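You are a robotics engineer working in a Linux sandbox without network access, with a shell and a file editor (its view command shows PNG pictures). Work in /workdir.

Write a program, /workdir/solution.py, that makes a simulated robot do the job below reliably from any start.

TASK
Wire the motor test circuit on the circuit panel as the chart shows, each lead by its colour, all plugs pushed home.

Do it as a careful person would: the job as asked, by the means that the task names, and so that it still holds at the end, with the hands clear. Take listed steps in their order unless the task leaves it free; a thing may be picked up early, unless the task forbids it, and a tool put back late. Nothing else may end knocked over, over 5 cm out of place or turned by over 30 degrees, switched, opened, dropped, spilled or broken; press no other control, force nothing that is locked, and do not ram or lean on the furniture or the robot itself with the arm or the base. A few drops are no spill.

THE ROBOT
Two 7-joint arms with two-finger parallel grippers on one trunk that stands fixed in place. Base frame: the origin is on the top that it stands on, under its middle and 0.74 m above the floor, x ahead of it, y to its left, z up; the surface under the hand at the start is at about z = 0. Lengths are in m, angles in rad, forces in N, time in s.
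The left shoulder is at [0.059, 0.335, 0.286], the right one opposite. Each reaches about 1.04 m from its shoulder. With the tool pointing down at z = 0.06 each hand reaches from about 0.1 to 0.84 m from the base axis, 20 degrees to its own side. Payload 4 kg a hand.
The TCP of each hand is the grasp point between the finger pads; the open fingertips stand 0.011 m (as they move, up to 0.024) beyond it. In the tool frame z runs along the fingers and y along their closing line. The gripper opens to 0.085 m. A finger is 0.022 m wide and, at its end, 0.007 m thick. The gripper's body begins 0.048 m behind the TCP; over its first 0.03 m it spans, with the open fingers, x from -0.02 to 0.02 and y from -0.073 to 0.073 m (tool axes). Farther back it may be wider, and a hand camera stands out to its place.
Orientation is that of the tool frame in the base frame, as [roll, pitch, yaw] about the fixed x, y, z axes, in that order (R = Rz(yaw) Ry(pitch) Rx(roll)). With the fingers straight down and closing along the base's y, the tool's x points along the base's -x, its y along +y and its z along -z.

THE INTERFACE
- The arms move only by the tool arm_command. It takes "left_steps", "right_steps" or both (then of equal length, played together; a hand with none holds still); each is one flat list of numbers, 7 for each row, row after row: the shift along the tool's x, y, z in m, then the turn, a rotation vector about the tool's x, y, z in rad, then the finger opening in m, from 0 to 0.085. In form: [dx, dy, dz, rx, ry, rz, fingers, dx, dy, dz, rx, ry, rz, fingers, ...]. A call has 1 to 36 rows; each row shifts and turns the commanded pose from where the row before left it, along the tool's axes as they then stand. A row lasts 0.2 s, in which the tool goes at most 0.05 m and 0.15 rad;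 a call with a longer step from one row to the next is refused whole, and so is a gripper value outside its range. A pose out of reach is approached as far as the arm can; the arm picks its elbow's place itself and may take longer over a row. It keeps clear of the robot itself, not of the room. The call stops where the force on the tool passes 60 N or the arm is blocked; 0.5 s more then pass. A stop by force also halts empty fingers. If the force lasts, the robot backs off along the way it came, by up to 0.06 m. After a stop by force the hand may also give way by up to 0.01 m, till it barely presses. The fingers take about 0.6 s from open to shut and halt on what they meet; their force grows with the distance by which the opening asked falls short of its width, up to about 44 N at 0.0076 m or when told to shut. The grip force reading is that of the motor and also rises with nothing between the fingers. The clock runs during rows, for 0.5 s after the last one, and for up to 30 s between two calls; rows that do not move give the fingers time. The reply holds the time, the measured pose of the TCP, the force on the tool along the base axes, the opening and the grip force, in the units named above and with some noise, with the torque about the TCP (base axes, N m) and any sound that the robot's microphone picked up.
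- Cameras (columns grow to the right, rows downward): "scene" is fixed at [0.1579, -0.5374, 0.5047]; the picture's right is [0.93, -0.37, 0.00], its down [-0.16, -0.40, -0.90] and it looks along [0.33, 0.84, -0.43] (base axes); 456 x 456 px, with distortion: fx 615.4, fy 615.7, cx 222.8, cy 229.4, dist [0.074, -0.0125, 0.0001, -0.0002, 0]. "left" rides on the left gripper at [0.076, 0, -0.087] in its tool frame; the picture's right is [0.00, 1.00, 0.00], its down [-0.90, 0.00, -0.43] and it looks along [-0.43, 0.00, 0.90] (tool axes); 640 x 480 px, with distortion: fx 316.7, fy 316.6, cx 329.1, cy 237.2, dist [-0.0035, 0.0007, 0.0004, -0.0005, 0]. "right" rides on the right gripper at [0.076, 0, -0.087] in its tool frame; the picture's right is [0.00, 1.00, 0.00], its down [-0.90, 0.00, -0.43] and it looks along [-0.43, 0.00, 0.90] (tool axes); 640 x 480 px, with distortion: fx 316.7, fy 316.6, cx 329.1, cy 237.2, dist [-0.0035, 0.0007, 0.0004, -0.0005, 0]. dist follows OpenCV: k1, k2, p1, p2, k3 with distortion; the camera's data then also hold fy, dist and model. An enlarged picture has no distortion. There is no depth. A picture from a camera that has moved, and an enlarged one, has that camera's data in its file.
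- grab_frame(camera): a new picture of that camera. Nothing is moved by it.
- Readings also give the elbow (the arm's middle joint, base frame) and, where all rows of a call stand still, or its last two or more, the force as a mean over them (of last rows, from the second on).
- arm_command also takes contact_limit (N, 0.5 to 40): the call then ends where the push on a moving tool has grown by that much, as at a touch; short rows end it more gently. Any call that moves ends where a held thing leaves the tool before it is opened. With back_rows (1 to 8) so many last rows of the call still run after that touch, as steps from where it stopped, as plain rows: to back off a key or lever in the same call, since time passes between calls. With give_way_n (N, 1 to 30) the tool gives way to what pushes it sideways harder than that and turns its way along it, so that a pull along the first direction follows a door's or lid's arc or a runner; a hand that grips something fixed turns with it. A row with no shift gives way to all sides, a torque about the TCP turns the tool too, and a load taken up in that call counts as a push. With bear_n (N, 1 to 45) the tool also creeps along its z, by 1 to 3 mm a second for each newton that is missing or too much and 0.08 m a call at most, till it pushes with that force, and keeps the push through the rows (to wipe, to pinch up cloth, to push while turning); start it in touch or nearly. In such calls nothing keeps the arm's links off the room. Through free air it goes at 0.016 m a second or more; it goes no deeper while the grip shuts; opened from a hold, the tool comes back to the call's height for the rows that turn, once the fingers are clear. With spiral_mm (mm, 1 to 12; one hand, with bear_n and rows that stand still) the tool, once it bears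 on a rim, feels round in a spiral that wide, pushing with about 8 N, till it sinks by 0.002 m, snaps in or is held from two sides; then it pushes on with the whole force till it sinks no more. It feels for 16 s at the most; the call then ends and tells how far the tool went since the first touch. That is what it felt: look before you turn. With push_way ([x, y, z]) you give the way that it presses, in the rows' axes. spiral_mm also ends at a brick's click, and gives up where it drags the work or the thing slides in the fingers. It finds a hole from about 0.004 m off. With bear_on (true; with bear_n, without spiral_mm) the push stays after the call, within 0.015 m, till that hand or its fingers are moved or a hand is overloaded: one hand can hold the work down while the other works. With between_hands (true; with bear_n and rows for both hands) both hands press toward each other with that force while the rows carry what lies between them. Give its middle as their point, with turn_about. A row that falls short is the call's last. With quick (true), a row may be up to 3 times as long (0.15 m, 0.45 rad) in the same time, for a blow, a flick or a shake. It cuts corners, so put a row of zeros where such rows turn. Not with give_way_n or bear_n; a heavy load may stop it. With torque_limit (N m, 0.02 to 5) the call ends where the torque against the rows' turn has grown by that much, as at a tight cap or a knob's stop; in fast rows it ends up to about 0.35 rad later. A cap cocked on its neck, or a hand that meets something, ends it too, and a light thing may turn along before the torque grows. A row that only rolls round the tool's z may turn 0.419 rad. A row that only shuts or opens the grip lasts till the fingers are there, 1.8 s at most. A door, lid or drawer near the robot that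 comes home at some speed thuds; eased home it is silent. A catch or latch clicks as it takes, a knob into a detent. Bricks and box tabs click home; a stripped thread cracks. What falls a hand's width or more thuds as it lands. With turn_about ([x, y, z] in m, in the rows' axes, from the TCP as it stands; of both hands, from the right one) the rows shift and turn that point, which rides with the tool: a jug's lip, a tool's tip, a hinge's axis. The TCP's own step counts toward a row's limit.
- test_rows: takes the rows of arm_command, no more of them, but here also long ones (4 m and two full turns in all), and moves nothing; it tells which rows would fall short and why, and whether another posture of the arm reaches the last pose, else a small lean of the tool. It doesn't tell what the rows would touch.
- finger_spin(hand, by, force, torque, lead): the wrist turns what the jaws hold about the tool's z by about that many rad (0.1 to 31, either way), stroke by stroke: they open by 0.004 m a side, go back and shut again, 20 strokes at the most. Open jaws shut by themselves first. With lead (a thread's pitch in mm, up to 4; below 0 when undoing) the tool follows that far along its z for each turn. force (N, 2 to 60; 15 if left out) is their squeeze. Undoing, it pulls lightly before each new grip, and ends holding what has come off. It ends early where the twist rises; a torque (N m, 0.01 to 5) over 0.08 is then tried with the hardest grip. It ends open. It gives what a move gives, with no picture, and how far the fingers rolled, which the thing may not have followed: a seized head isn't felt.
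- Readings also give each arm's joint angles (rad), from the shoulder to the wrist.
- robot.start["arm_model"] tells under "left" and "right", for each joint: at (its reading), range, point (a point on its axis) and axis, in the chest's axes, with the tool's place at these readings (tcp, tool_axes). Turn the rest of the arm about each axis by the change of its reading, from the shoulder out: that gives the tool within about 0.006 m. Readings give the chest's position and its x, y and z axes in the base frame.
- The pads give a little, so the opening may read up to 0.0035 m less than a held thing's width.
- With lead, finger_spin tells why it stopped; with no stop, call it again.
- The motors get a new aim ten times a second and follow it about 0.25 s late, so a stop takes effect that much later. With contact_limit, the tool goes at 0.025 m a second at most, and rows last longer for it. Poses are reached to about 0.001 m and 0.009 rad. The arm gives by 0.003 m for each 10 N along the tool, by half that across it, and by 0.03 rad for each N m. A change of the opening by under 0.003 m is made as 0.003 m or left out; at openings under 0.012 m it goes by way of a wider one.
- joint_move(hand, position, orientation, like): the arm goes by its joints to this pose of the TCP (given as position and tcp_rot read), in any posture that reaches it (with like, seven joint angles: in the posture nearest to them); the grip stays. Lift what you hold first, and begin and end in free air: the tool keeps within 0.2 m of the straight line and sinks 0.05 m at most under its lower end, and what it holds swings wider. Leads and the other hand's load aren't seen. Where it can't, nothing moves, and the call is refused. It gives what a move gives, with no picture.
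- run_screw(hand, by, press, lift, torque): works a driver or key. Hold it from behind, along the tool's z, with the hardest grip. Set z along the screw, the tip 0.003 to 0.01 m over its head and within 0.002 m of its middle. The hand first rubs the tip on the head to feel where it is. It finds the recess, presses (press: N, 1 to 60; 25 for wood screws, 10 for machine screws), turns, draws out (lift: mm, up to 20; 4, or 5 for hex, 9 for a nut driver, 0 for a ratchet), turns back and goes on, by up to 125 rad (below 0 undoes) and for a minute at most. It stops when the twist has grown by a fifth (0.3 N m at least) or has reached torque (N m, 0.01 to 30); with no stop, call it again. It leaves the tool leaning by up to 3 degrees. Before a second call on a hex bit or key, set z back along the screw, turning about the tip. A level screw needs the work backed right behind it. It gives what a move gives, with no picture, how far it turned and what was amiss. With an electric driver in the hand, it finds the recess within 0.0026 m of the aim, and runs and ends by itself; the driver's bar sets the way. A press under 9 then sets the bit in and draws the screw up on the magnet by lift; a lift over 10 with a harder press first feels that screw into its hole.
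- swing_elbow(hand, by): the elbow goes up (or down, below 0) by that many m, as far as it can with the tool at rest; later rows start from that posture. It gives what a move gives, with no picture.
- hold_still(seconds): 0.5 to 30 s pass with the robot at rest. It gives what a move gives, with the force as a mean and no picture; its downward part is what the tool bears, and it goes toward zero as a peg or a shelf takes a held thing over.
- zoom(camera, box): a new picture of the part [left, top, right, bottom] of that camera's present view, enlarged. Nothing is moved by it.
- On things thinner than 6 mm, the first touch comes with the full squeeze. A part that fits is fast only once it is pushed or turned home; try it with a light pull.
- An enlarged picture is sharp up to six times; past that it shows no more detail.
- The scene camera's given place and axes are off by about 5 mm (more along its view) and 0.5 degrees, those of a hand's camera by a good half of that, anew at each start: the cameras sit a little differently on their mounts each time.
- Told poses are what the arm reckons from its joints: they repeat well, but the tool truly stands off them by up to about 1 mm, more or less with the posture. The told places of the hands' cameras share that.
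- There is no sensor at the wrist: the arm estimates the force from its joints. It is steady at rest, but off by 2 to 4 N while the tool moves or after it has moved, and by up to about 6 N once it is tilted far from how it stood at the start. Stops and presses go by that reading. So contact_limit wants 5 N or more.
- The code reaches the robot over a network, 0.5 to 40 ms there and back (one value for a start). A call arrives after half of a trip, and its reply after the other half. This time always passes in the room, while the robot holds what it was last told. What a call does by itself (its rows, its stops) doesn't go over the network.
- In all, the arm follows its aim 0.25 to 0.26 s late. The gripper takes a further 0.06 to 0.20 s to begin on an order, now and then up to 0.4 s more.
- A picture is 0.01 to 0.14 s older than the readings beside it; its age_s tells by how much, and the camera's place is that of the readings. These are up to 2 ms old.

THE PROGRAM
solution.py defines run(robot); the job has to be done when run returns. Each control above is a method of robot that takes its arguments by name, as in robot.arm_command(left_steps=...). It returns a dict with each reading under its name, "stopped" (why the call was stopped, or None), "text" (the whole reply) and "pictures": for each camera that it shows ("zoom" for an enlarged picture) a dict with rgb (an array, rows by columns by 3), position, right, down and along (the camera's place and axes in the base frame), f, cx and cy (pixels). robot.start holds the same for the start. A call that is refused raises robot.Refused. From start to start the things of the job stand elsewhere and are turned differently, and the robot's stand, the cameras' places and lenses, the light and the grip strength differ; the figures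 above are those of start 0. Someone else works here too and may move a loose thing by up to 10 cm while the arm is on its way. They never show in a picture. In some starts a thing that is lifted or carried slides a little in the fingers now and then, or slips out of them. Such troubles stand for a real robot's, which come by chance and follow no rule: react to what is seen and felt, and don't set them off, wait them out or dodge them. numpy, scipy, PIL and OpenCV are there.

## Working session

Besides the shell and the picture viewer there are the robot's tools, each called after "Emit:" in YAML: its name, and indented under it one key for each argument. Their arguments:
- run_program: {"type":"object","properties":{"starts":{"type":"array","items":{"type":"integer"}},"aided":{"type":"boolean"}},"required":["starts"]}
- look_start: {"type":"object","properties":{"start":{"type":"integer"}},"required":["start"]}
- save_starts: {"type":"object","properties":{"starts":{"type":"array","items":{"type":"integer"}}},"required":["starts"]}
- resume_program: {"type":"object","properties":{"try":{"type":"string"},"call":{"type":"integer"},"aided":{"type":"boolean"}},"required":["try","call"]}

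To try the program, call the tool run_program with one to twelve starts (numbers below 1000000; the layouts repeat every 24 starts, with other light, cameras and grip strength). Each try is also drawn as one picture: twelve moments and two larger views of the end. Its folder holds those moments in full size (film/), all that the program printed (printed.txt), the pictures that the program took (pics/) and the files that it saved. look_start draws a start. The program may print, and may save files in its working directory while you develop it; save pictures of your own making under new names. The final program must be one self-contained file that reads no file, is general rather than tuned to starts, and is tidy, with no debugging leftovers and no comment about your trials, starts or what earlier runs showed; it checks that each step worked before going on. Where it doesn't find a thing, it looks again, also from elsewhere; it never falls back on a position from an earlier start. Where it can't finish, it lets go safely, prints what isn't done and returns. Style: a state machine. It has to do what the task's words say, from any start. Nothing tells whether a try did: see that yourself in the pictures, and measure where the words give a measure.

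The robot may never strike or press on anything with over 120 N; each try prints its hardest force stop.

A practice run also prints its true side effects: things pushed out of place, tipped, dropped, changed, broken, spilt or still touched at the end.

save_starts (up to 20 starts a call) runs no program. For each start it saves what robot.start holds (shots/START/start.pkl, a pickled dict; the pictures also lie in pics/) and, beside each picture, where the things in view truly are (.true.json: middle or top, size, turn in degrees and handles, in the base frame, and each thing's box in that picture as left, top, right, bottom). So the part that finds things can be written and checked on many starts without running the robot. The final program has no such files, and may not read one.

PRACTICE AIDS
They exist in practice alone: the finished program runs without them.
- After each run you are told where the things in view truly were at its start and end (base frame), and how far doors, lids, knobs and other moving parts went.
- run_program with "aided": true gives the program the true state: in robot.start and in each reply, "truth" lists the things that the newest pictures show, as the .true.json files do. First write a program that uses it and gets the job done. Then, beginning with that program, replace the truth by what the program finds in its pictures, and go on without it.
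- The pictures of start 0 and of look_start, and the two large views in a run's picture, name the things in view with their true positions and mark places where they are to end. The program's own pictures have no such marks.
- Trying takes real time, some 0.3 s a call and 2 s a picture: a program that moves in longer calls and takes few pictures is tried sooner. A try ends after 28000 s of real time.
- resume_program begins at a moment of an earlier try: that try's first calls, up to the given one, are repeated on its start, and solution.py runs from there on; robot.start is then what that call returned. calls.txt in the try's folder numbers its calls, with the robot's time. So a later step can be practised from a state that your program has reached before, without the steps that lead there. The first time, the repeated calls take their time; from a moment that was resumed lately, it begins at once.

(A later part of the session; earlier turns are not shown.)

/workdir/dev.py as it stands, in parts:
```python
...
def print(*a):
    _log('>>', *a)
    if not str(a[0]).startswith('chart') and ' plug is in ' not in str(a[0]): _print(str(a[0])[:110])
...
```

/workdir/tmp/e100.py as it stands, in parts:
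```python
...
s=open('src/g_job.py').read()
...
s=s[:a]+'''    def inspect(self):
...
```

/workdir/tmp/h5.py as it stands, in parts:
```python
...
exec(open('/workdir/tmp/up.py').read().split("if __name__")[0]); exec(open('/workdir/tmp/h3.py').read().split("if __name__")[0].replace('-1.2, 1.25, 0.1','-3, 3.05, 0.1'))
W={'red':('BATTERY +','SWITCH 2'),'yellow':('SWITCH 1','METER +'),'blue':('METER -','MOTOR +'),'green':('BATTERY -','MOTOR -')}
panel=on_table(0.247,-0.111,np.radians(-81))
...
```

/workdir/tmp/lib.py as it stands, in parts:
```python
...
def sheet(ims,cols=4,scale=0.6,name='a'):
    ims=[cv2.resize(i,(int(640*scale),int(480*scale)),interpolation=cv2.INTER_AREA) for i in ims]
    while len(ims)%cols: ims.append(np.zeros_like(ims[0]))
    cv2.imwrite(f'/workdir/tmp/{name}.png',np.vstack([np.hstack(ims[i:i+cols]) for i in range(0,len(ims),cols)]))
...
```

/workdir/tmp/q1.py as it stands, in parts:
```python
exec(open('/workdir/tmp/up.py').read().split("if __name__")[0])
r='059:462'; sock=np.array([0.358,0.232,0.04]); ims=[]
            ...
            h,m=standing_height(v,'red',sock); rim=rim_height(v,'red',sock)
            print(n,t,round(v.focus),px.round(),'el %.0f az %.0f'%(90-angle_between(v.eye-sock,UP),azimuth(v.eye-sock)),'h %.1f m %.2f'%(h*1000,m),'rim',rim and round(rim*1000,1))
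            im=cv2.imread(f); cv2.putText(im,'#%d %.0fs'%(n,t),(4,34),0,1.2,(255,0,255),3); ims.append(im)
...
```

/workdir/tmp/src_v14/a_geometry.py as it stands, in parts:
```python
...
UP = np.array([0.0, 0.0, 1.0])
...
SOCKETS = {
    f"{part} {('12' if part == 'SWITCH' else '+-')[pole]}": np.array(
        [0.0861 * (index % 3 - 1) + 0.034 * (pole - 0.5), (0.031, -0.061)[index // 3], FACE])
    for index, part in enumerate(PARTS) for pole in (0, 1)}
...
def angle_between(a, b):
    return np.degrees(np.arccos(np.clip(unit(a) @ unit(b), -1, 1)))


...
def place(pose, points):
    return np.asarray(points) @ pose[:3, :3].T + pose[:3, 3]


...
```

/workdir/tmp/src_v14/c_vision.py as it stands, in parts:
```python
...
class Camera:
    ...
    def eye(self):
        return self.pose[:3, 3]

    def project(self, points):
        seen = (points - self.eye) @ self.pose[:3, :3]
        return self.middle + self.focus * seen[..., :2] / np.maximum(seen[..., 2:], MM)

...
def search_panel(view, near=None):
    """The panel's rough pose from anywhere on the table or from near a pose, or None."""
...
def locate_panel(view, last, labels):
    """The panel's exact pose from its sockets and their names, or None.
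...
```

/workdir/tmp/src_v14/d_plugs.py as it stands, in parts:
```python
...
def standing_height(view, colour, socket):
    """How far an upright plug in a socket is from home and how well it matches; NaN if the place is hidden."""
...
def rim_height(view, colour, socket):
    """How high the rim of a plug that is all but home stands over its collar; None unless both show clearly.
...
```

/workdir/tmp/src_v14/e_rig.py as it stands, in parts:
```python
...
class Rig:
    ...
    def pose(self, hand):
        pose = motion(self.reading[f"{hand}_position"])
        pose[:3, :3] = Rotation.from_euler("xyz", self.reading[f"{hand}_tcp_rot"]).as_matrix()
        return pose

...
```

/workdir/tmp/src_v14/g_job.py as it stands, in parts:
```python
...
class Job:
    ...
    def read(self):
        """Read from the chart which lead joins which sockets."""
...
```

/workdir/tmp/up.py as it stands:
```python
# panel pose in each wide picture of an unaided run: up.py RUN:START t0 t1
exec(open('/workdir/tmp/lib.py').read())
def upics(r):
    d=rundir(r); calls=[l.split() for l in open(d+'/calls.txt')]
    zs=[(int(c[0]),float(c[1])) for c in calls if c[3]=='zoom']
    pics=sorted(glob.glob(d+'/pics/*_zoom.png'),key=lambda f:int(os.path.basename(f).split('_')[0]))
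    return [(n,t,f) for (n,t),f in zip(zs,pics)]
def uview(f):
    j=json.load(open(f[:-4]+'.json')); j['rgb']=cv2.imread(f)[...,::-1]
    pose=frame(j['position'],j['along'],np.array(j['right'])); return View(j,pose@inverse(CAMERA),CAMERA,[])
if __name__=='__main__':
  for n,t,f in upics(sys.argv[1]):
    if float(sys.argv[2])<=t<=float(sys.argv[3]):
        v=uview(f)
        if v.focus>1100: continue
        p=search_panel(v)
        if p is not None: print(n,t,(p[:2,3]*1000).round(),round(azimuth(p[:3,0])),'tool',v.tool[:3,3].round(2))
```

View /workdir/tmp/a.png

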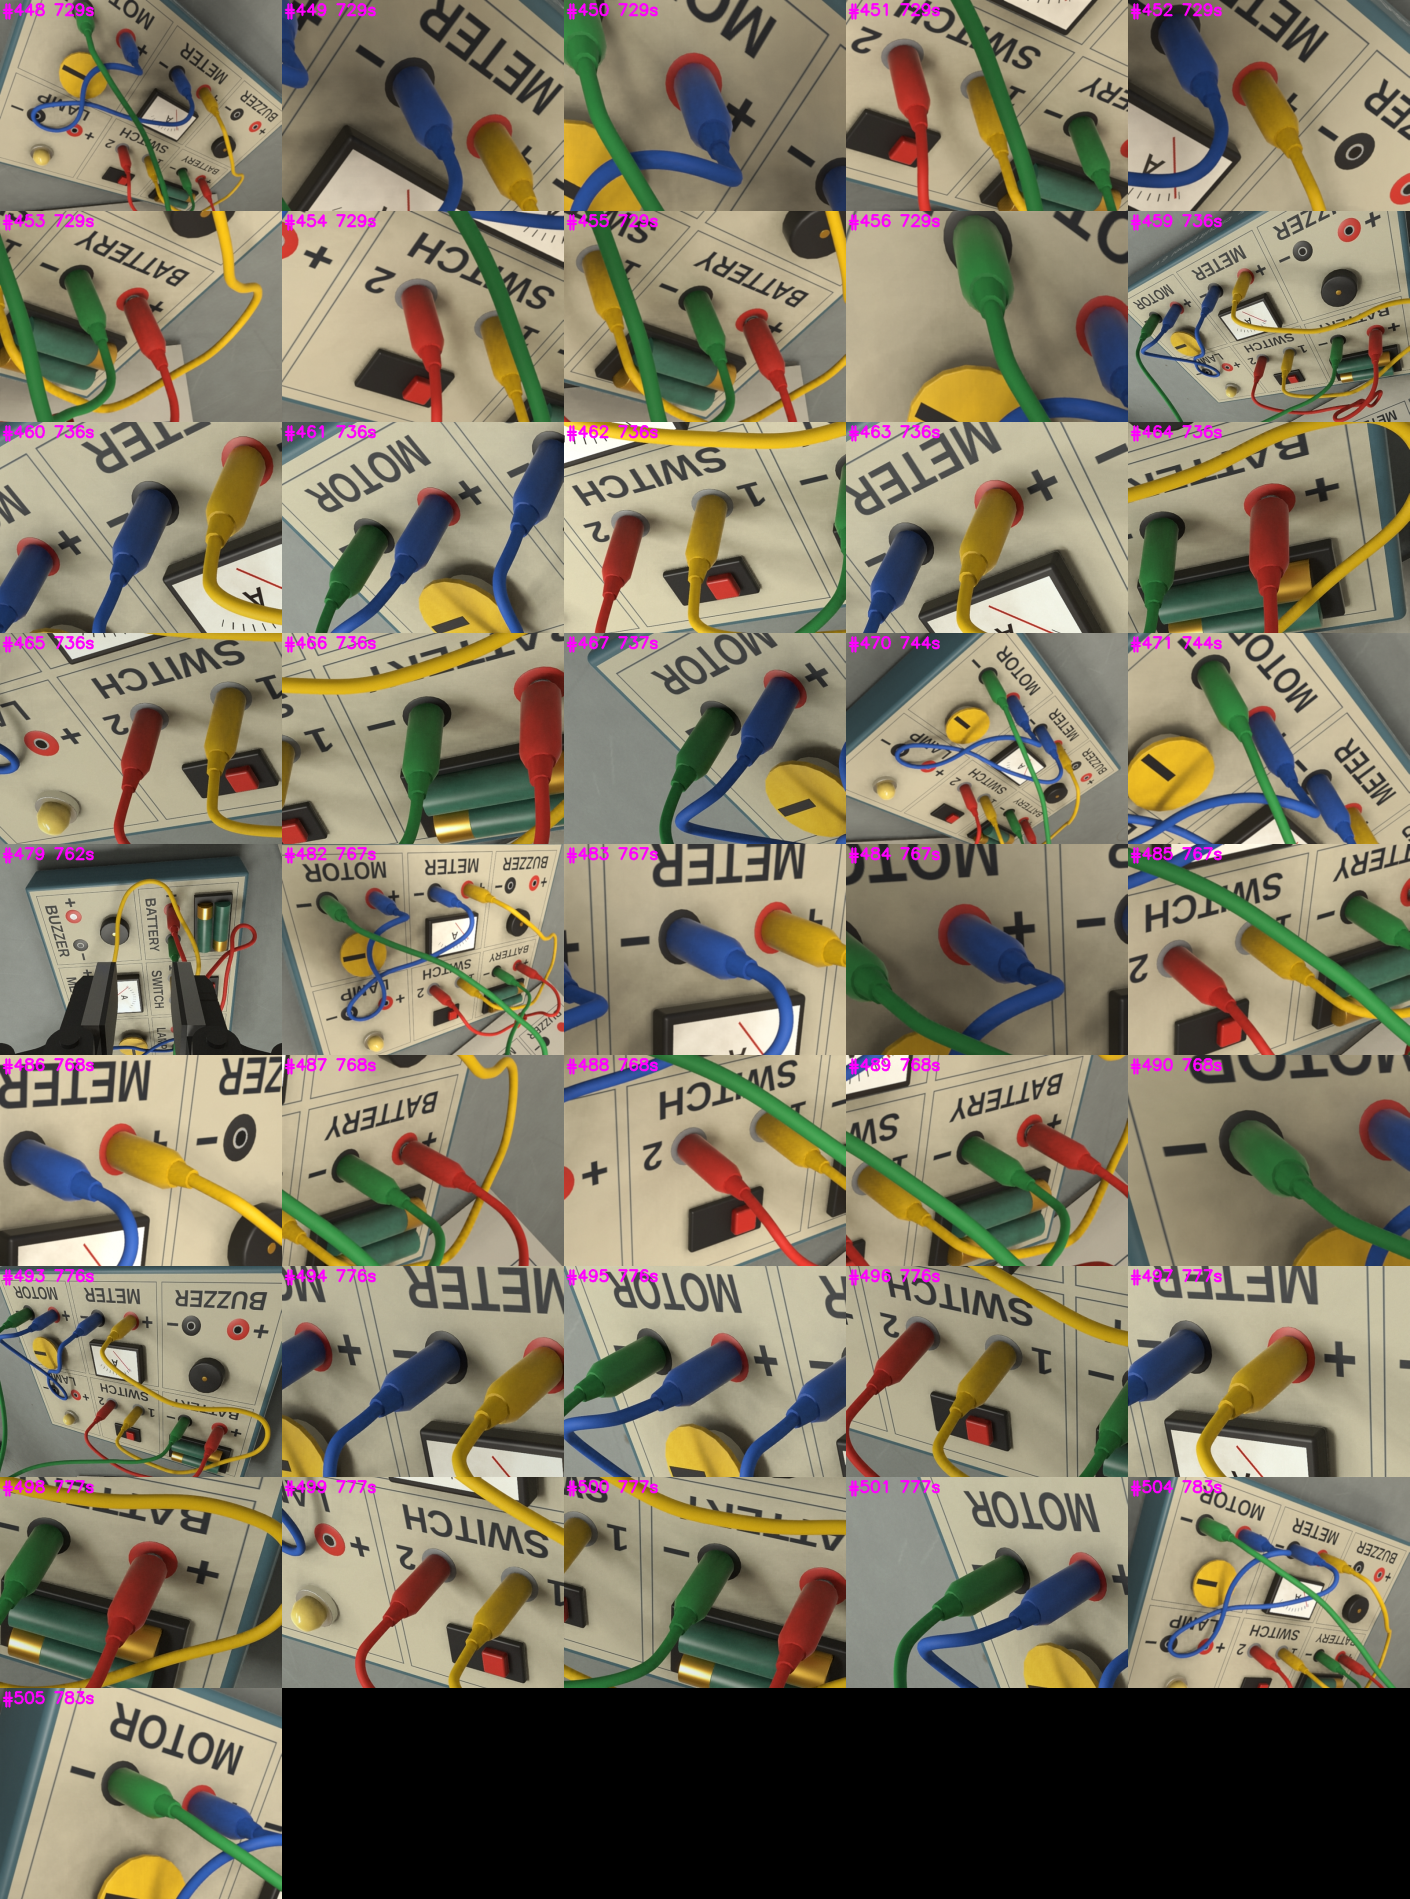

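```bash
cd /workdir && export OMP_NUM_THREADS=1 OPENBLAS_NUM_THREADS=1; cat > tmp/q2.py <<'P'
exec(open('/workdir/tmp/up.py').read().split("if __name__")[0])
r='059:462'; U={n:f for n,t,f in upics(r)}; ims=[]
for w,z in ((448,453),(459,464),(482,487),(493,498)):
    v=uview(U[w]); p=search_panel(v); p2=locate_panel(v,p,None) if False else p
    v=uview(U[z]); s=place(p,SOCKETS['BATTERY +']); h,m=standing_height(v,'red',s); rim=rim_height(v,'red',s)
    g=place(p,SOCKETS['BATTERY -']); hg,mg=standing_height(v,'green',g); rg=rim_height(v,'green',g)
    print(z,'el %.0f'%(90-angle_between(v.eye-s,UP)),'h %.1f m %.2f'%(h*1000,m),'rim',rim and round(rim*1000,1),'| green h %.1f m %.2f'%(hg*1000,mg),rg and round(rg*1000,1))
    im=cv2.imread(U[z]); c=v.project(s[None])[0].astype(int); crop=im[max(c[1]-75,0):c[1]+105,max(c[0]-120,0):c[0]+120]; ims.append(cv2.resize(crop,(640,480),interpolation=cv2.INTER_CUBIC))
for n,t,f in upics(r):
    if 555<t<715 and n in (360,361,362,363,364,365,366,367,368,369,370,371,372,373,374,375,376,377,378,379,380,381,382,383,384,385,386,387,388,389,390,391,392,393,394,395,396,397) : pass
print([(n,t) for n,t,f in upics(r) if 600<t<715])
for n in [n for n,t,f in upics(r) if 680<t<715][-8:]:
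    im=cv2.imread(U[n]); cv2.putText(im,'#%d'%n,(4,34),0,1.2,(255,0,255),3); ims.append(im)
sheet(ims,4,0.55)
P
python tmp/q2.py
```

```text
453 el 37 h 4.5 m 0.64 rim 1.3 | green h 0.0 m 0.73 0.2
464 el 49 h 4.5 m 0.65 rim 0.4 | green h 1.0 m 0.72 -0.4
487 el 36 h 4.0 m 0.66 rim 0.9 | green h 0.0 m 0.70 0.2
498 el 49 h 5.0 m 0.64 rim 0.9 | green h 1.5 m 0.64 -0.2
[(374, 605.5), (375, 605.5), (383, 617.7), (385, 619.8), (386, 619.8), (390, 624.5), (391, 624.5), (397, 636.3), (398, 636.3), (405, 649.9), (406, 650.1), (407, 650.2), (409, 653.6), (416, 667.3), (417, 667.4), (425, 681.0), (428, 692.4), (429, 692.5), (433, 697.2), (434, 697.2), (440, 709.0), (441, 709.0)]
```

View /workdir/tmp/a.png

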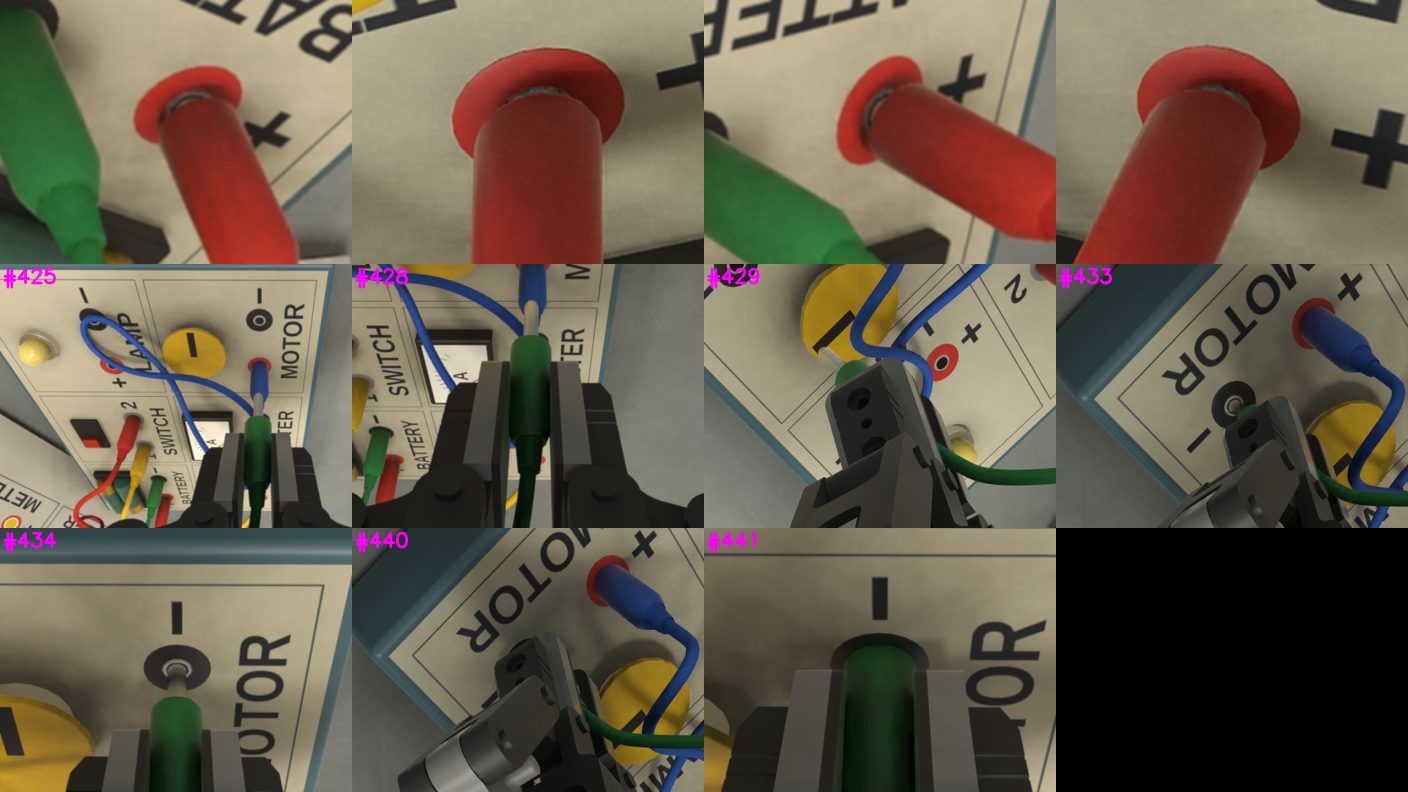

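```bash
cd /workdir && export OMP_NUM_THREADS=1 OPENBLAS_NUM_THREADS=1; cat > tmp/q3.py <<'P'
exec(open('/workdir/tmp/up.py').read().split("if __name__")[0])
U={n:f for n,t,f in upics('059:462')}
for n in (425,428,429,433,434,440,441):
    v=uview(U[n]); print(n,'eye',v.eye.round(3),'dir',v.pose[:3,2].round(2))
P
python tmp/q3.py; grep -n "PROUD\|def rim_height\|def standing_height" src/*.py | head; python - <<'P'
import glob,re,collections,numpy as np
# rough heights in final inspections of runs in which all plugs were truly home
H=collections.defaultdict(list)
for d in sorted(glob.glob('/workdir/runs/05[578]_start*')):
    if d.endswith('442'): continue
    L=open(d+'/log.txt').read().split('\n')
    idx=[i for i,l in enumerate(L) if l.startswith('INSPECT')]
    if not idx: continue
    for l in L[idx[-1]+1:]:
        if l[:1].isupper(): break
        m=re.match(r'\s+stands (\w+) ([-\d.na]+)/([-\d.na]+)',l)
        if m and float(m[3])>0.4: H[m[1]].append(float(m[2]))
for c,h in H.items():
    h=np.array(h); print(c,len(h),np.percentile(h,[1,10,50,90,97,99,100]),'>2:',(h>2).sum(),'>2.5:',(h>2.5).sum(),'>3',(h>3).sum())
P
```

```text
425 eye [0.151 0.023 0.205] dir [ 0.36  0.62 -0.7 ]
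428 eye [0.15  0.023 0.205] dir [ 0.36  0.62 -0.7 ]
429 eye [0.027 0.2   0.324] dir [ 0.61 -0.5  -0.61]
433 eye [0.027 0.2   0.324] dir [ 0.61 -0.5  -0.61]
434 eye [0.151 0.026 0.146] dir [ 0.36  0.61 -0.71]
440 eye [0.027 0.2   0.324] dir [ 0.61 -0.5  -0.61]
441 eye [0.151 0.023 0.126] dir [ 0.36  0.63 -0.68]
src/a_geometry.py:48:PROUD = 0.0016
src/d_plugs.py:174:def standing_height(view, colour, socket):
src/d_plugs.py:193:def rim_height(view, colour, socket):
src/d_plugs.py:246:        high = sum(rim > PROUD for rim in self.rims)
src/d_plugs.py:257:        doubtful = high > 0 or min(self.heights, default=0) > PROUD
src/g_job.py:624:        return min(rims) < PROUD if rims else self.held_height < 0.0027
red 150 [-2.    -1.5    1.     3.     5.59   9.755 10.5  ] >2: 22 >2.5: 17 >3 14
blue 154 [-1.735 -1.     1.5    4.5    6.705 10.235 10.5  ] >2: 52 >2.5: 37 >3 31
yellow 148 [0.    0.5   1.5   3.    3.5   3.765 4.   ] >2: 41 >2.5: 22 >3 11
green 160 [0.   0.5  1.   2.5  3.5  4.82 7.5 ] >2: 18 >2.5: 10 >3 6
```

```bash
cd /workdir && ls -t tmp/*.py tmp/*.pkl | head -24 | xargs ls -la | awk '{print $5,$8,$9}'; grep -l "rim_height" tmp/*.py; sed -n '/def tint/,/def foreign/p' src/c_vision.py
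```

```text
391403250 05:56 tmp/H3.pkl
193358810 05:56 tmp/H4.pkl
8648620 05:57 tmp/P1.pkl
11175067 05:57 tmp/P2.pkl
797 03:59 tmp/drag.py
14028 02:29 tmp/e100.py
1765 02:30 tmp/e101.py
1313 05:30 tmp/el.py
138111 05:30 tmp/final_v12.py
139022 07:22 tmp/final_v14.py
1686 05:58 tmp/h10.py
852 05:59 tmp/h11.py
1082 06:01 tmp/h12.py
2485 02:27 tmp/h3.py
513 02:26 tmp/h4.py
914 02:27 tmp/h5.py
1151 06:00 tmp/h6.py
1161 05:56 tmp/h7.py
1660 05:57 tmp/h8.py
1261 05:57 tmp/h9.py
1000 05:59 tmp/order.py
649 07:46 tmp/q1.py
1247 07:46 tmp/q2.py
219 07:47 tmp/q3.py
tmp/e100.py
tmp/e101.py
tmp/final_v12.py
tmp/final_v14.py
tmp/h3.py
tmp/h5.py
tmp/h6.py
tmp/h8.py
tmp/q1.py
tmp/q2.py
    def tint(self, colour, blur=1.0, close=False):
        """For each pixel, from 0 to 1, how much it has of a lead's colour.

        In a close view the gloss on a plug shows, so that a paler colour counts in full.
        """
        blur = round(max(blur, 0.4), 1)
        if (colour, close) not in self.tints:
            hue, width, full = COLOURS[colour]
            smooth = cv2.GaussianBlur(self.rgb, (0, 0), 1.3 if close else 0.7)
            h, s, v = cv2.split(cv2.cvtColor(smooth, cv2.COLOR_RGB2HSV))
            gate = np.exp(-np.square(np.square(((h - hue + 180) % 360 - 180) / width)))
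            full *= 0.58 if close else 1
            self.tints[colour, close] = np.clip((s * v / (v + 5) - 0.12) / (full - 0.12), 0, 1) * gate
        if (colour, close, blur) not in self.tints:
            self.tints[colour, close, blur] = cv2.GaussianBlur(self.tints[colour, close], (0, 0), blur)
        return self.tints[colour, close, blur]

    def foreign(self, colour):
```

```bash
cd /workdir && cat tmp/h7.py; echo ------; cat tmp/h8.py; echo -----; cat tmp/h12.py; echo ----; cat tmp/h6.py | head -20; ls -la tmp/H*.pkl tmp/P*.pkl
```

```text
# dataset of is_down views
exec(open('/workdir/tmp/lib.py').read())
out=[]
for d in sorted(sum((glob.glob(f'runs/{r}_start*') for r in sys.argv[2:]),[])):
    r=os.path.basename(d).replace('_start',':'); S=numbers(r,'state'); V=numbers(r)
    for a,b in zip(S,S[1:]):
        s=load_state(r,a)
        if s['state'] not in('insert','press'): continue
        panel=load_state(r,b)['job']['room'].panel; e=s['job']['errand']; sock=place(panel,SOCKETS[e.socket])
        for n in V:
            if not a<n<=b: continue
            v=load_view(r,n)
            T=[t for t in v.truth or [] if t['name']==e.colour+' plug' and np.linalg.norm(np.array(t['centre'][:2])-sock[:2])<0.005 and t['centre'][2]<0.057]
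            if T and v.focus>900 and np.linalg.norm(v.project(sock)-(320,240))<150:
                out.append(dict(r=r,n=n,name=e.socket,colour=e.colour,panel=panel,z=T[0]['centre'][2],held=True,
                 pic=dict(rgb=v.rgb.astype(np.uint8),f=v.focus,cx=v.middle[0],cy=v.middle[1]),pose=v.pose,screens=v.screens))
pickle.dump(out,open(sys.argv[1],'wb')); print(len(out))
import collections; print(collections.Counter(round(o['z'],4) for o in out))
------
# profiles of all samples
exec(open('/workdir/tmp/lib.py').read())
def mk(o): return View(o['pic'],o['pose']@inverse(CAMERA),CAMERA,o['screens'])
out=[]
for name in sys.argv[2:]:
  D=pickle.load(open(f'tmp/{name}.pkl','rb'))
  for i,o in enumerate(D):
    if o['z'] is None: continue
    view=mk(o); socket=place(o['panel'],SOCKETS[o['name']])
    toward = azimuth(view.eye - socket)
    arc = np.array([heading(toward + turn) for turn in range(-84, 85, 4)])
    rec=dict(set=name,i=i,r=o['r'],n=o['n'],name=o['name'],colour=o['colour'],z=(o['z']-0.05)*1e3,tilt=angle_between(view.eye - socket, UP),shown=view.shows(socket + (COLLAR + MM) * arc).mean(),old=rim_height(view,socket))
    if rec['tilt']>=22 and rec['shown']>=0.85:
        shade = np.log(cv2.GaussianBlur(view.rgb, (0, 0), 1.1) + 8)
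        middles = socket + grid(*[np.arange(-12, 13) * 0.1 * MM] * 2).reshape(-1, 1, 3)
        collars = edge_strength(view, shade, middles + COLLAR * arc, arc)
        heights, arc = np.arange(-30, 100) * 0.1 * MM, arc[6:-6]
        rims = middles[collars.argmax()] + 0.0052 * arc + heights[:, None, None] * UP
        rec['edges'] = np.max([edge_strength(view, shade, rims + aside * heading(toward + 90), arc) for aside in np.arange(-2, 3) * MM / 4], axis=0)
        rec['own']=view.sample(view.tint(o['colour'],close=True),rims).astype(np.float16); rec['c']=collars.max(); rec['off']=(middles[collars.argmax()]-socket)[0]*1e3
        rec['foreign']=view.sample(view.foreign(o['colour']),rims).astype(np.float16)
        rec['stand']=standing_height(view,o['colour'],socket)
    out.append(rec)
  del D
pickle.dump(out,open(sys.argv[1],'wb')); print(len(out))
-----
exec(open('tmp/h9.py').read().split("if __name__")[0])
import collections
def rule(up=15,thr=0.3,cmin=0.22,rel=0.65,lo=25,hi=81,far=None):
    def f(p):
        own=np.median(p['own'].astype(float),axis=1); e=p['edges'][lo:hi].copy(); h=H[lo:hi]
        pk=np.flatnonzero(e[1:-1]>=np.maximum(np.maximum(e[:-2],e[2:]),max(0.15,rel*e.max())))+1
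        if p['c']<=cmin or not len(pk): return None
        best=pk[np.argmax(own[lo+pk+up]>thr)]
        if far and own[min(lo+best+far,129)]<thr: return None
        return h[best]
    return f
for args in (dict(),dict(cmin=0.19),dict(cmin=0.17)):
    f=rule(**args); report(str(args),f)
    G=collections.defaultdict(list)
    for p in P:
        if p['set']!='H4': G[p['set'],p['r'],p['name'],round(p['z'])].append(p)
    c=collections.Counter()
    for k,ps in G.items():
        rims=[r for p in ps if 'edges' in p and p['stand'][1]>0.4 and (r:=f(p)) is not None]
        hi=sum(r>1.6 for r in rims); lo=len(rims)-hi
        c[k[3],'norim' if not rims else 'proud' if hi>=max(lo,1) else 'down']+=1
    print('   ',sorted(c.items()))
----
exec(open('/workdir/tmp/up.py').read().split("if __name__")[0])
U={n:f for n,t,f in upics('056:362')}
for w,n in ((517,522),(528,533)):
    p=search_panel(uview(U[w])); print(p[:3,3],azimuth(p[:3,0]))
    view=uview(U[n]); socket=place(p,SOCKETS['SWITCH 1'])
    print('stand',standing_height(view,'yellow',socket),'rim',rim_height(view,"yellow",socket))
    toward = azimuth(view.eye - socket)
    arc = np.array([heading(toward + turn) for turn in range(-84, 85, 4)])
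    shade = np.log(cv2.GaussianBlur(view.rgb, (0, 0), 1.1) + 8)
    middles = socket + grid(*[np.arange(-12, 13) * 0.1 * MM] * 2).reshape(-1, 1, 3)
    collars = edge_strength(view, shade, middles + COLLAR * arc, arc); print(collars.max(),(middles[collars.argmax()]-socket)*1e3)
    heights, arc = np.arange(-5, 70) * 0.1 * MM, arc[6:-6]
    rims = middles[collars.argmax()] + 0.0052 * arc + heights[:, None, None] * UP
    edges = np.max([edge_strength(view, shade, rims + aside * heading(toward + 90), arc) for aside in np.arange(-2, 3) * MM / 4], axis=0)
    print(edges[::3].round(2))
    print(np.median(view.sample(view.tint('yellow',close=True),rims),axis=1)[::3].round(2))
-rw-r--r-- 1 agent agent 376591092 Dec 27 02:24 tmp/H1.pkl
-rw-r--r-- 1 agent agent 275734862 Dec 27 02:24 tmp/H2.pkl
-rw-r--r-- 1 agent agent 391403250 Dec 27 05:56 tmp/H3.pkl
-rw-r--r-- 1 agent agent 193358810 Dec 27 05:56 tmp/H4.pkl
-rw-r--r-- 1 agent agent   8648620 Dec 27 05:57 tmp/P1.pkl
-rw-r--r-- 1 agent agent  11175067 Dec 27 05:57 tmp/P2.pkl
```

```bash
cd /workdir; ls; cmp solution.py tmp/final_v14.py && echo same; diff -r src tmp/src_v14 && echo srcsame; wc -l solution.py; sed -n 150,290p src/d_plugs.py
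```

```text
build.sh
dev.py
exp1.py
exp2.py
exp3.py
exp4.py
exp5.py
exp6.py
exp7.py
exp8.py
exp9.py
expA.py
expB.py
expC.py
expD.py
expE.py
lib0.py
pics
resume.py
runs
shots
solution.py
src
start0
tmp
same
srcsame
2753 solution.py

def along_pin(view, colour, plug, jaw_line):
    """A held plug, turned between the jaws to the line of its pin; None if a view from the side shows no pin there.

    The pin is a smooth strip without a lead's colour between two straight edges.
    """
    if not view.shows(plug.at(np.array([-0.004, -0.014]))).all():
        return None
    turns, half = np.arange(-15, 16), 8
    axes = np.array([rotate(plug.axis, jaw_line, turn) for turn in turns])
    sides = unit(np.cross(axes, plug.front - view.eye))
    along, aside = np.arange(3, 14.1, 0.5)[:, None, None] * MM, np.arange(-14, 15)[:, None] * MM / 4
    points = plug.front + along * axes[:, None, None] + aside * sides[:, None, None]
    smooth = cv2.GaussianBlur(view.rgb, (0, 0), 0.2 * MM / view.pixel_size(plug.front).item())
    strips, tint = (view.sample(image, points.reshape(-1, len(aside), 3)).reshape(*points.shape[:3], -1)
                    for image in (smooth, np.maximum(view.tint(colour), view.foreign(colour))))
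    lengthwise, crosswise = (np.linalg.norm(np.gradient(strips, axis=axis), axis=-1) for axis in (1, 2))
    edge = np.tanh(np.maximum(crosswise - lengthwise, 0) / 8).mean(1)
    flaws = (1.5 * np.tanh(lengthwise / 24) + (tint[..., 0] > 0.8)).mean(1)
    scores = np.max([np.sqrt(edge[:, at - half] * edge[:, at + half]) - flaws[:, at - 6:at + 7].mean(1)
                     - 0.004 * (at - 14) ** 2 for at in range(9, 20)], axis=0) - 0.06 * np.log1p((turns / 8) ** 2)
    return Plug(plug.front, axes[scores.argmax()], plug.match) if scores.max() > 0.25 else None


def standing_height(view, colour, socket):
    """How far an upright plug in a socket is from home and how well it matches; NaN if the place is hidden."""
    aside = unit(np.cross(view.eye - socket, UP))
    heights, shifts = grid(np.arange(-0.002, PIN, MM / 2), np.arange(-2, 2.1, 0.5) * MM).reshape(-1, 3).T[:2]
    matcher = Matcher([view], colour, Plug(socket + MM * UP, -UP), MM)
    if not matcher.parts:
        return np.nan, np.nan
    fronts = socket + np.outer(heights, UP) + np.outer(shifts, aside)
    scores = matcher(fronts, np.tile(-UP, (len(fronts), 1)))[0] - 10 * np.abs(heights)
    return heights[scores.argmax()], scores.max()


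def edge_strength(view, shade, arcs, outward):
    """For each arc, how much the colour changes across it, alike along most of its length."""
    steps = view.sample(shade, arcs + 0.3 * MM * outward) - view.sample(shade, arcs - 0.3 * MM * outward)
    steps = (steps * unit(np.median(steps, axis=1, keepdims=True) + 1e-6)).sum(-1)
    return np.sort(steps, axis=1)[:, len(outward) // 5:len(outward) // 2].mean(1)


def rim_height(view, colour, socket):
    """How high the rim of a plug that is all but home stands over its collar; None unless both show clearly.

    The plug's colour begins at its rim, which tells that from the edge of its shadow.
    """
    toward = azimuth(view.eye - socket)
    arc = np.array([heading(toward + turn) for turn in range(-84, 85, 4)])
    if angle_between(view.eye - socket, UP) < 22 or view.shows(socket + (COLLAR + MM) * arc).mean() < 0.85:
        return None
    shade = np.log(cv2.GaussianBlur(view.rgb, (0, 0), 1.1) + 8)
    middles = socket + grid(*[np.arange(-12, 13) * 0.1 * MM] * 2).reshape(-1, 1, 3)
    collars = edge_strength(view, shade, middles + COLLAR * arc, arc)
    heights, arc = np.arange(-5, 51) * 0.1 * MM, arc[6:-6]
    rims = middles[collars.argmax()] + 0.0052 * arc + heights[:, None, None] * UP
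    edges = np.max([edge_strength(view, shade, rims + aside * heading(toward + 90), arc)
                    for aside in np.arange(-2, 3) * MM / 4], axis=0)
    least = np.maximum(np.maximum(edges[:-2], edges[2:]), max(0.15, 0.65 * edges.max()))
    peaks = 1 + np.flatnonzero(edges[1:-1] >= least)
    if collars.max() < 0.19 or not len(peaks):
        return None
    coloured = np.median(view.sample(view.tint(colour, close=True), rims[peaks] + 0.0015 * UP), axis=1) > 0.3
    return heights[peaks[coloured.argmax()]]


@dataclass
class Evidence:
    """What the views have shown of one socket: the heights of a plug in it, rough and exact, or that none is."""
    heights: list = field(default_factory=list)
    rims: list = field(default_factory=list)
    misses: int = 0

    def add(self, view, colour, panel, name):
        socket = place(panel, SOCKETS[name])
        height, match = standing_height(view, colour, socket)
        if match > 0.4:
            self.heights.append(height)
            if (rim := rim_height(view, colour, socket)) is not None:
                self.rims.append(rim)
        elif np.isfinite(find_discs(view, panel, [SOCKETS[name]], COLLAR)).all():
            self.misses += 3
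        elif match < 0.2:
            self.misses += 1

    def is_gone(self, lead):
        return self.misses >= len(self.heights) + lead

    @property
    def is_in(self):
        return not self.is_gone(2) and min(self.heights, default=0) < 0.0055

    @property
    def votes(self):
        """In how many views the rim stood too high, and in how many right down."""
        high = sum(rim > PROUD for rim in self.rims)
        return high, len(self.rims) - high

    @property
    def is_proud(self):
        high, down = self.votes
        return high >= max(down, 1)

    def is_enough(self, snapped):
        """Whether the socket is known to be empty or to hold a plug, and how high that stands if it has snapped in."""
        high, down = self.votes
        doubtful = high > 0 or min(self.heights, default=0) > PROUD
        measured = self.is_in and abs(high - down) >= (2 if doubtful else 1)
        return self.is_gone(3) or len(self.heights) > 1 and (measured or not snapped)


def cord_across(views, socket):
    """The level way and the distance from a socket to a cord that lies across it in all these views, or None."""
    ways, distances = np.repeat(LIES[:24], 8, axis=0), np.tile(np.arange(8) * MM, 24)
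    beside = np.multiply.outer(MM * np.r_[-13:-8, 9:14], np.cross(ways, UP))
    points = socket + 0.002 * UP + distances[:, None] * ways + beside
    scores = np.min([[view.sample(view.tint(colour), points).reshape(2, 5, -1).mean(1).min(0) for colour in COLOURS]
                     for view in views], axis=0).max(0)
    return (ways[scores.argmax()], distances[scores.argmax()]) if scores.max() > 0.45 else None


def cord_at_pin(views, plug):
    """The level way and the distance from an upright plug's pin to a cord under its sleeve, or None.

    Arcs of many bends and slopes, low over the panel, are tried in all views.
    """
    turn, distance, height, bend, slope = np.array(list(itertools.product(
        range(24), (0.003, 0.0045, 0.006), np.arange(0.002, 0.009, 0.002), (-70, -35, 0, 35), (-0.4, 0, 0.4)))).T
    ways, along = LIES[turn.astype(int)], np.arange(-14, 15, 2)[:, None, None] * MM
    arcs = (plug.front * (1, 1, 0) + (distance[:, None] + bend[:, None] * along ** 2 / 2) * ways
            + along * np.cross(ways, UP) + (FACE + np.maximum(height[:, None] + slope[:, None] * along, 0.002)) * UP)
    scores = []
    for view in views:
        off_sleeve = segment_distance(view.project(arcs), *view.project(plug.at(np.array([0.001, PLUG_BODY]))))
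        seen = view.shows(arcs) & (off_sleeve * view.pixel_size(plug.front) > SLEEVE / 2 + MM)
        scores.append([(view.sample(view.tint(colour), arcs) * seen).sum(0) / np.maximum(seen.sum(0), 9)
                       for colour in COLOURS])
    scores = np.min(scores, axis=0).max(0)
    return (ways[scores.argmax()], distance[scores.argmax()]) if scores.max() > 0.8 else None
```

```bash
cd /workdir; cat tmp/h12.py; echo ------; cat tmp/h9.py; echo ------; cat tmp/h8.py; echo -----; cat tmp/q2.py
```

```text
exec(open('tmp/h9.py').read().split("if __name__")[0])
import collections
def rule(up=15,thr=0.3,cmin=0.22,rel=0.65,lo=25,hi=81,far=None):
    def f(p):
        own=np.median(p['own'].astype(float),axis=1); e=p['edges'][lo:hi].copy(); h=H[lo:hi]
        pk=np.flatnonzero(e[1:-1]>=np.maximum(np.maximum(e[:-2],e[2:]),max(0.15,rel*e.max())))+1
        if p['c']<=cmin or not len(pk): return None
        best=pk[np.argmax(own[lo+pk+up]>thr)]
        if far and own[min(lo+best+far,129)]<thr: return None
        return h[best]
    return f
for args in (dict(),dict(cmin=0.19),dict(cmin=0.17)):
    f=rule(**args); report(str(args),f)
    G=collections.defaultdict(list)
    for p in P:
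        if p['set']!='H4': G[p['set'],p['r'],p['name'],round(p['z'])].append(p)
    c=collections.Counter()
    for k,ps in G.items():
        rims=[r for p in ps if 'edges' in p and p['stand'][1]>0.4 and (r:=f(p)) is not None]
        hi=sum(r>1.6 for r in rims); lo=len(rims)-hi
        c[k[3],'norim' if not rims else 'proud' if hi>=max(lo,1) else 'down']+=1
    print('   ',sorted(c.items()))
------
import pickle,numpy as np
np.set_printoptions(precision=2,suppress=True,linewidth=220)
P=pickle.load(open('tmp/P1.pkl','rb'))+pickle.load(open('tmp/P2.pkl','rb'))
H=np.arange(-30,100)*0.1
def report(name,f):
    for label,sel in (('inspect',lambda p:p['set']!='H4'),('held',lambda p:p['set']=='H4')):
        s=''
        for zl,zs in (('home',lambda z:z<0.5),('high',lambda z:z>1.5)):
            R=[f(p) if 'edges' in p else None for p in P if sel(p) and zs(p['z'])]
            s+='  %s: n %d none %d low %d high %d'%(zl,len(R),sum(r is None for r in R),sum(r is not None and r<=1.6 for r in R),sum(r is not None and r>1.6 for r in R))
        print(name,label,s)
if __name__=='__main__':
    report('old',lambda p:None if p['old'] is None else p['old']*1e3)
    for p in P:
        if 'edges' in p and (p['z']>1.5 or p['old'] is not None and p['old']>0.0016):
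            own=np.median(p['own'].astype(float),axis=1)
            print(p['set'],p['r'],p['n'],p['name'],p['colour'][0],'z%.0f'%p['z'],'t%.0f'%p['tilt'],'c%.2f'%p['c'],'old',p['old'] and round(p['old']*1e3,1),'own',''.join(str(min(9,int(x*10))) for x in own[10:110:4]),'edge',''.join(str(min(9,max(0,int(x*15)))) for x in p['edges'][10:110:4]),'st %.1f/%.2f'%(p['stand'][0]*1e3,p['stand'][1]))
------
# profiles of all samples
exec(open('/workdir/tmp/lib.py').read())
def mk(o): return View(o['pic'],o['pose']@inverse(CAMERA),CAMERA,o['screens'])
out=[]
for name in sys.argv[2:]:
  D=pickle.load(open(f'tmp/{name}.pkl','rb'))
  for i,o in enumerate(D):
    if o['z'] is None: continue
    view=mk(o); socket=place(o['panel'],SOCKETS[o['name']])
    toward = azimuth(view.eye - socket)
    arc = np.array([heading(toward + turn) for turn in range(-84, 85, 4)])
    rec=dict(set=name,i=i,r=o['r'],n=o['n'],name=o['name'],colour=o['colour'],z=(o['z']-0.05)*1e3,tilt=angle_between(view.eye - socket, UP),shown=view.shows(socket + (COLLAR + MM) * arc).mean(),old=rim_height(view,socket))
    if rec['tilt']>=22 and rec['shown']>=0.85:
        shade = np.log(cv2.GaussianBlur(view.rgb, (0, 0), 1.1) + 8)
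        middles = socket + grid(*[np.arange(-12, 13) * 0.1 * MM] * 2).reshape(-1, 1, 3)
        collars = edge_strength(view, shade, middles + COLLAR * arc, arc)
        heights, arc = np.arange(-30, 100) * 0.1 * MM, arc[6:-6]
        rims = middles[collars.argmax()] + 0.0052 * arc + heights[:, None, None] * UP
        rec['edges'] = np.max([edge_strength(view, shade, rims + aside * heading(toward + 90), arc) for aside in np.arange(-2, 3) * MM / 4], axis=0)
        rec['own']=view.sample(view.tint(o['colour'],close=True),rims).astype(np.float16); rec['c']=collars.max(); rec['off']=(middles[collars.argmax()]-socket)[0]*1e3
        rec['foreign']=view.sample(view.foreign(o['colour']),rims).astype(np.float16)
        rec['stand']=standing_height(view,o['colour'],socket)
    out.append(rec)
  del D
pickle.dump(out,open(sys.argv[1],'wb')); print(len(out))
-----
exec(open('/workdir/tmp/up.py').read().split("if __name__")[0])
r='059:462'; U={n:f for n,t,f in upics(r)}; ims=[]
for w,z in ((448,453),(459,464),(482,487),(493,498)):
    v=uview(U[w]); p=search_panel(v); p2=locate_panel(v,p,None) if False else p
    v=uview(U[z]); s=place(p,SOCKETS['BATTERY +']); h,m=standing_height(v,'red',s); rim=rim_height(v,'red',s)
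    g=place(p,SOCKETS['BATTERY -']); hg,mg=standing_height(v,'green',g); rg=rim_height(v,'green',g)
    print(z,'el %.0f'%(90-angle_between(v.eye-s,UP)),'h %.1f m %.2f'%(h*1000,m),'rim',rim and round(rim*1000,1),'| green h %.1f m %.2f'%(hg*1000,mg),rg and round(rg*1000,1))
    im=cv2.imread(U[z]); c=v.project(s[None])[0].astype(int); crop=im[max(c[1]-75,0):c[1]+105,max(c[0]-120,0):c[0]+120]; ims.append(cv2.resize(crop,(640,480),interpolation=cv2.INTER_CUBIC))
for n,t,f in upics(r):
    if 555<t<715 and n in (360,361,362,363,364,365,366,367,368,369,370,371,372,373,374,375,376,377,378,379,380,381,382,383,384,385,386,387,388,389,390,391,392,393,394,395,396,397) : pass
print([(n,t) for n,t,f in upics(r) if 600<t<715])
for n in [n for n,t,f in upics(r) if 680<t<715][-8:]:
    im=cv2.imread(U[n]); cv2.putText(im,'#%d'%n,(4,34),0,1.2,(255,0,255),3); ims.append(im)
sheet(ims,4,0.55)
```

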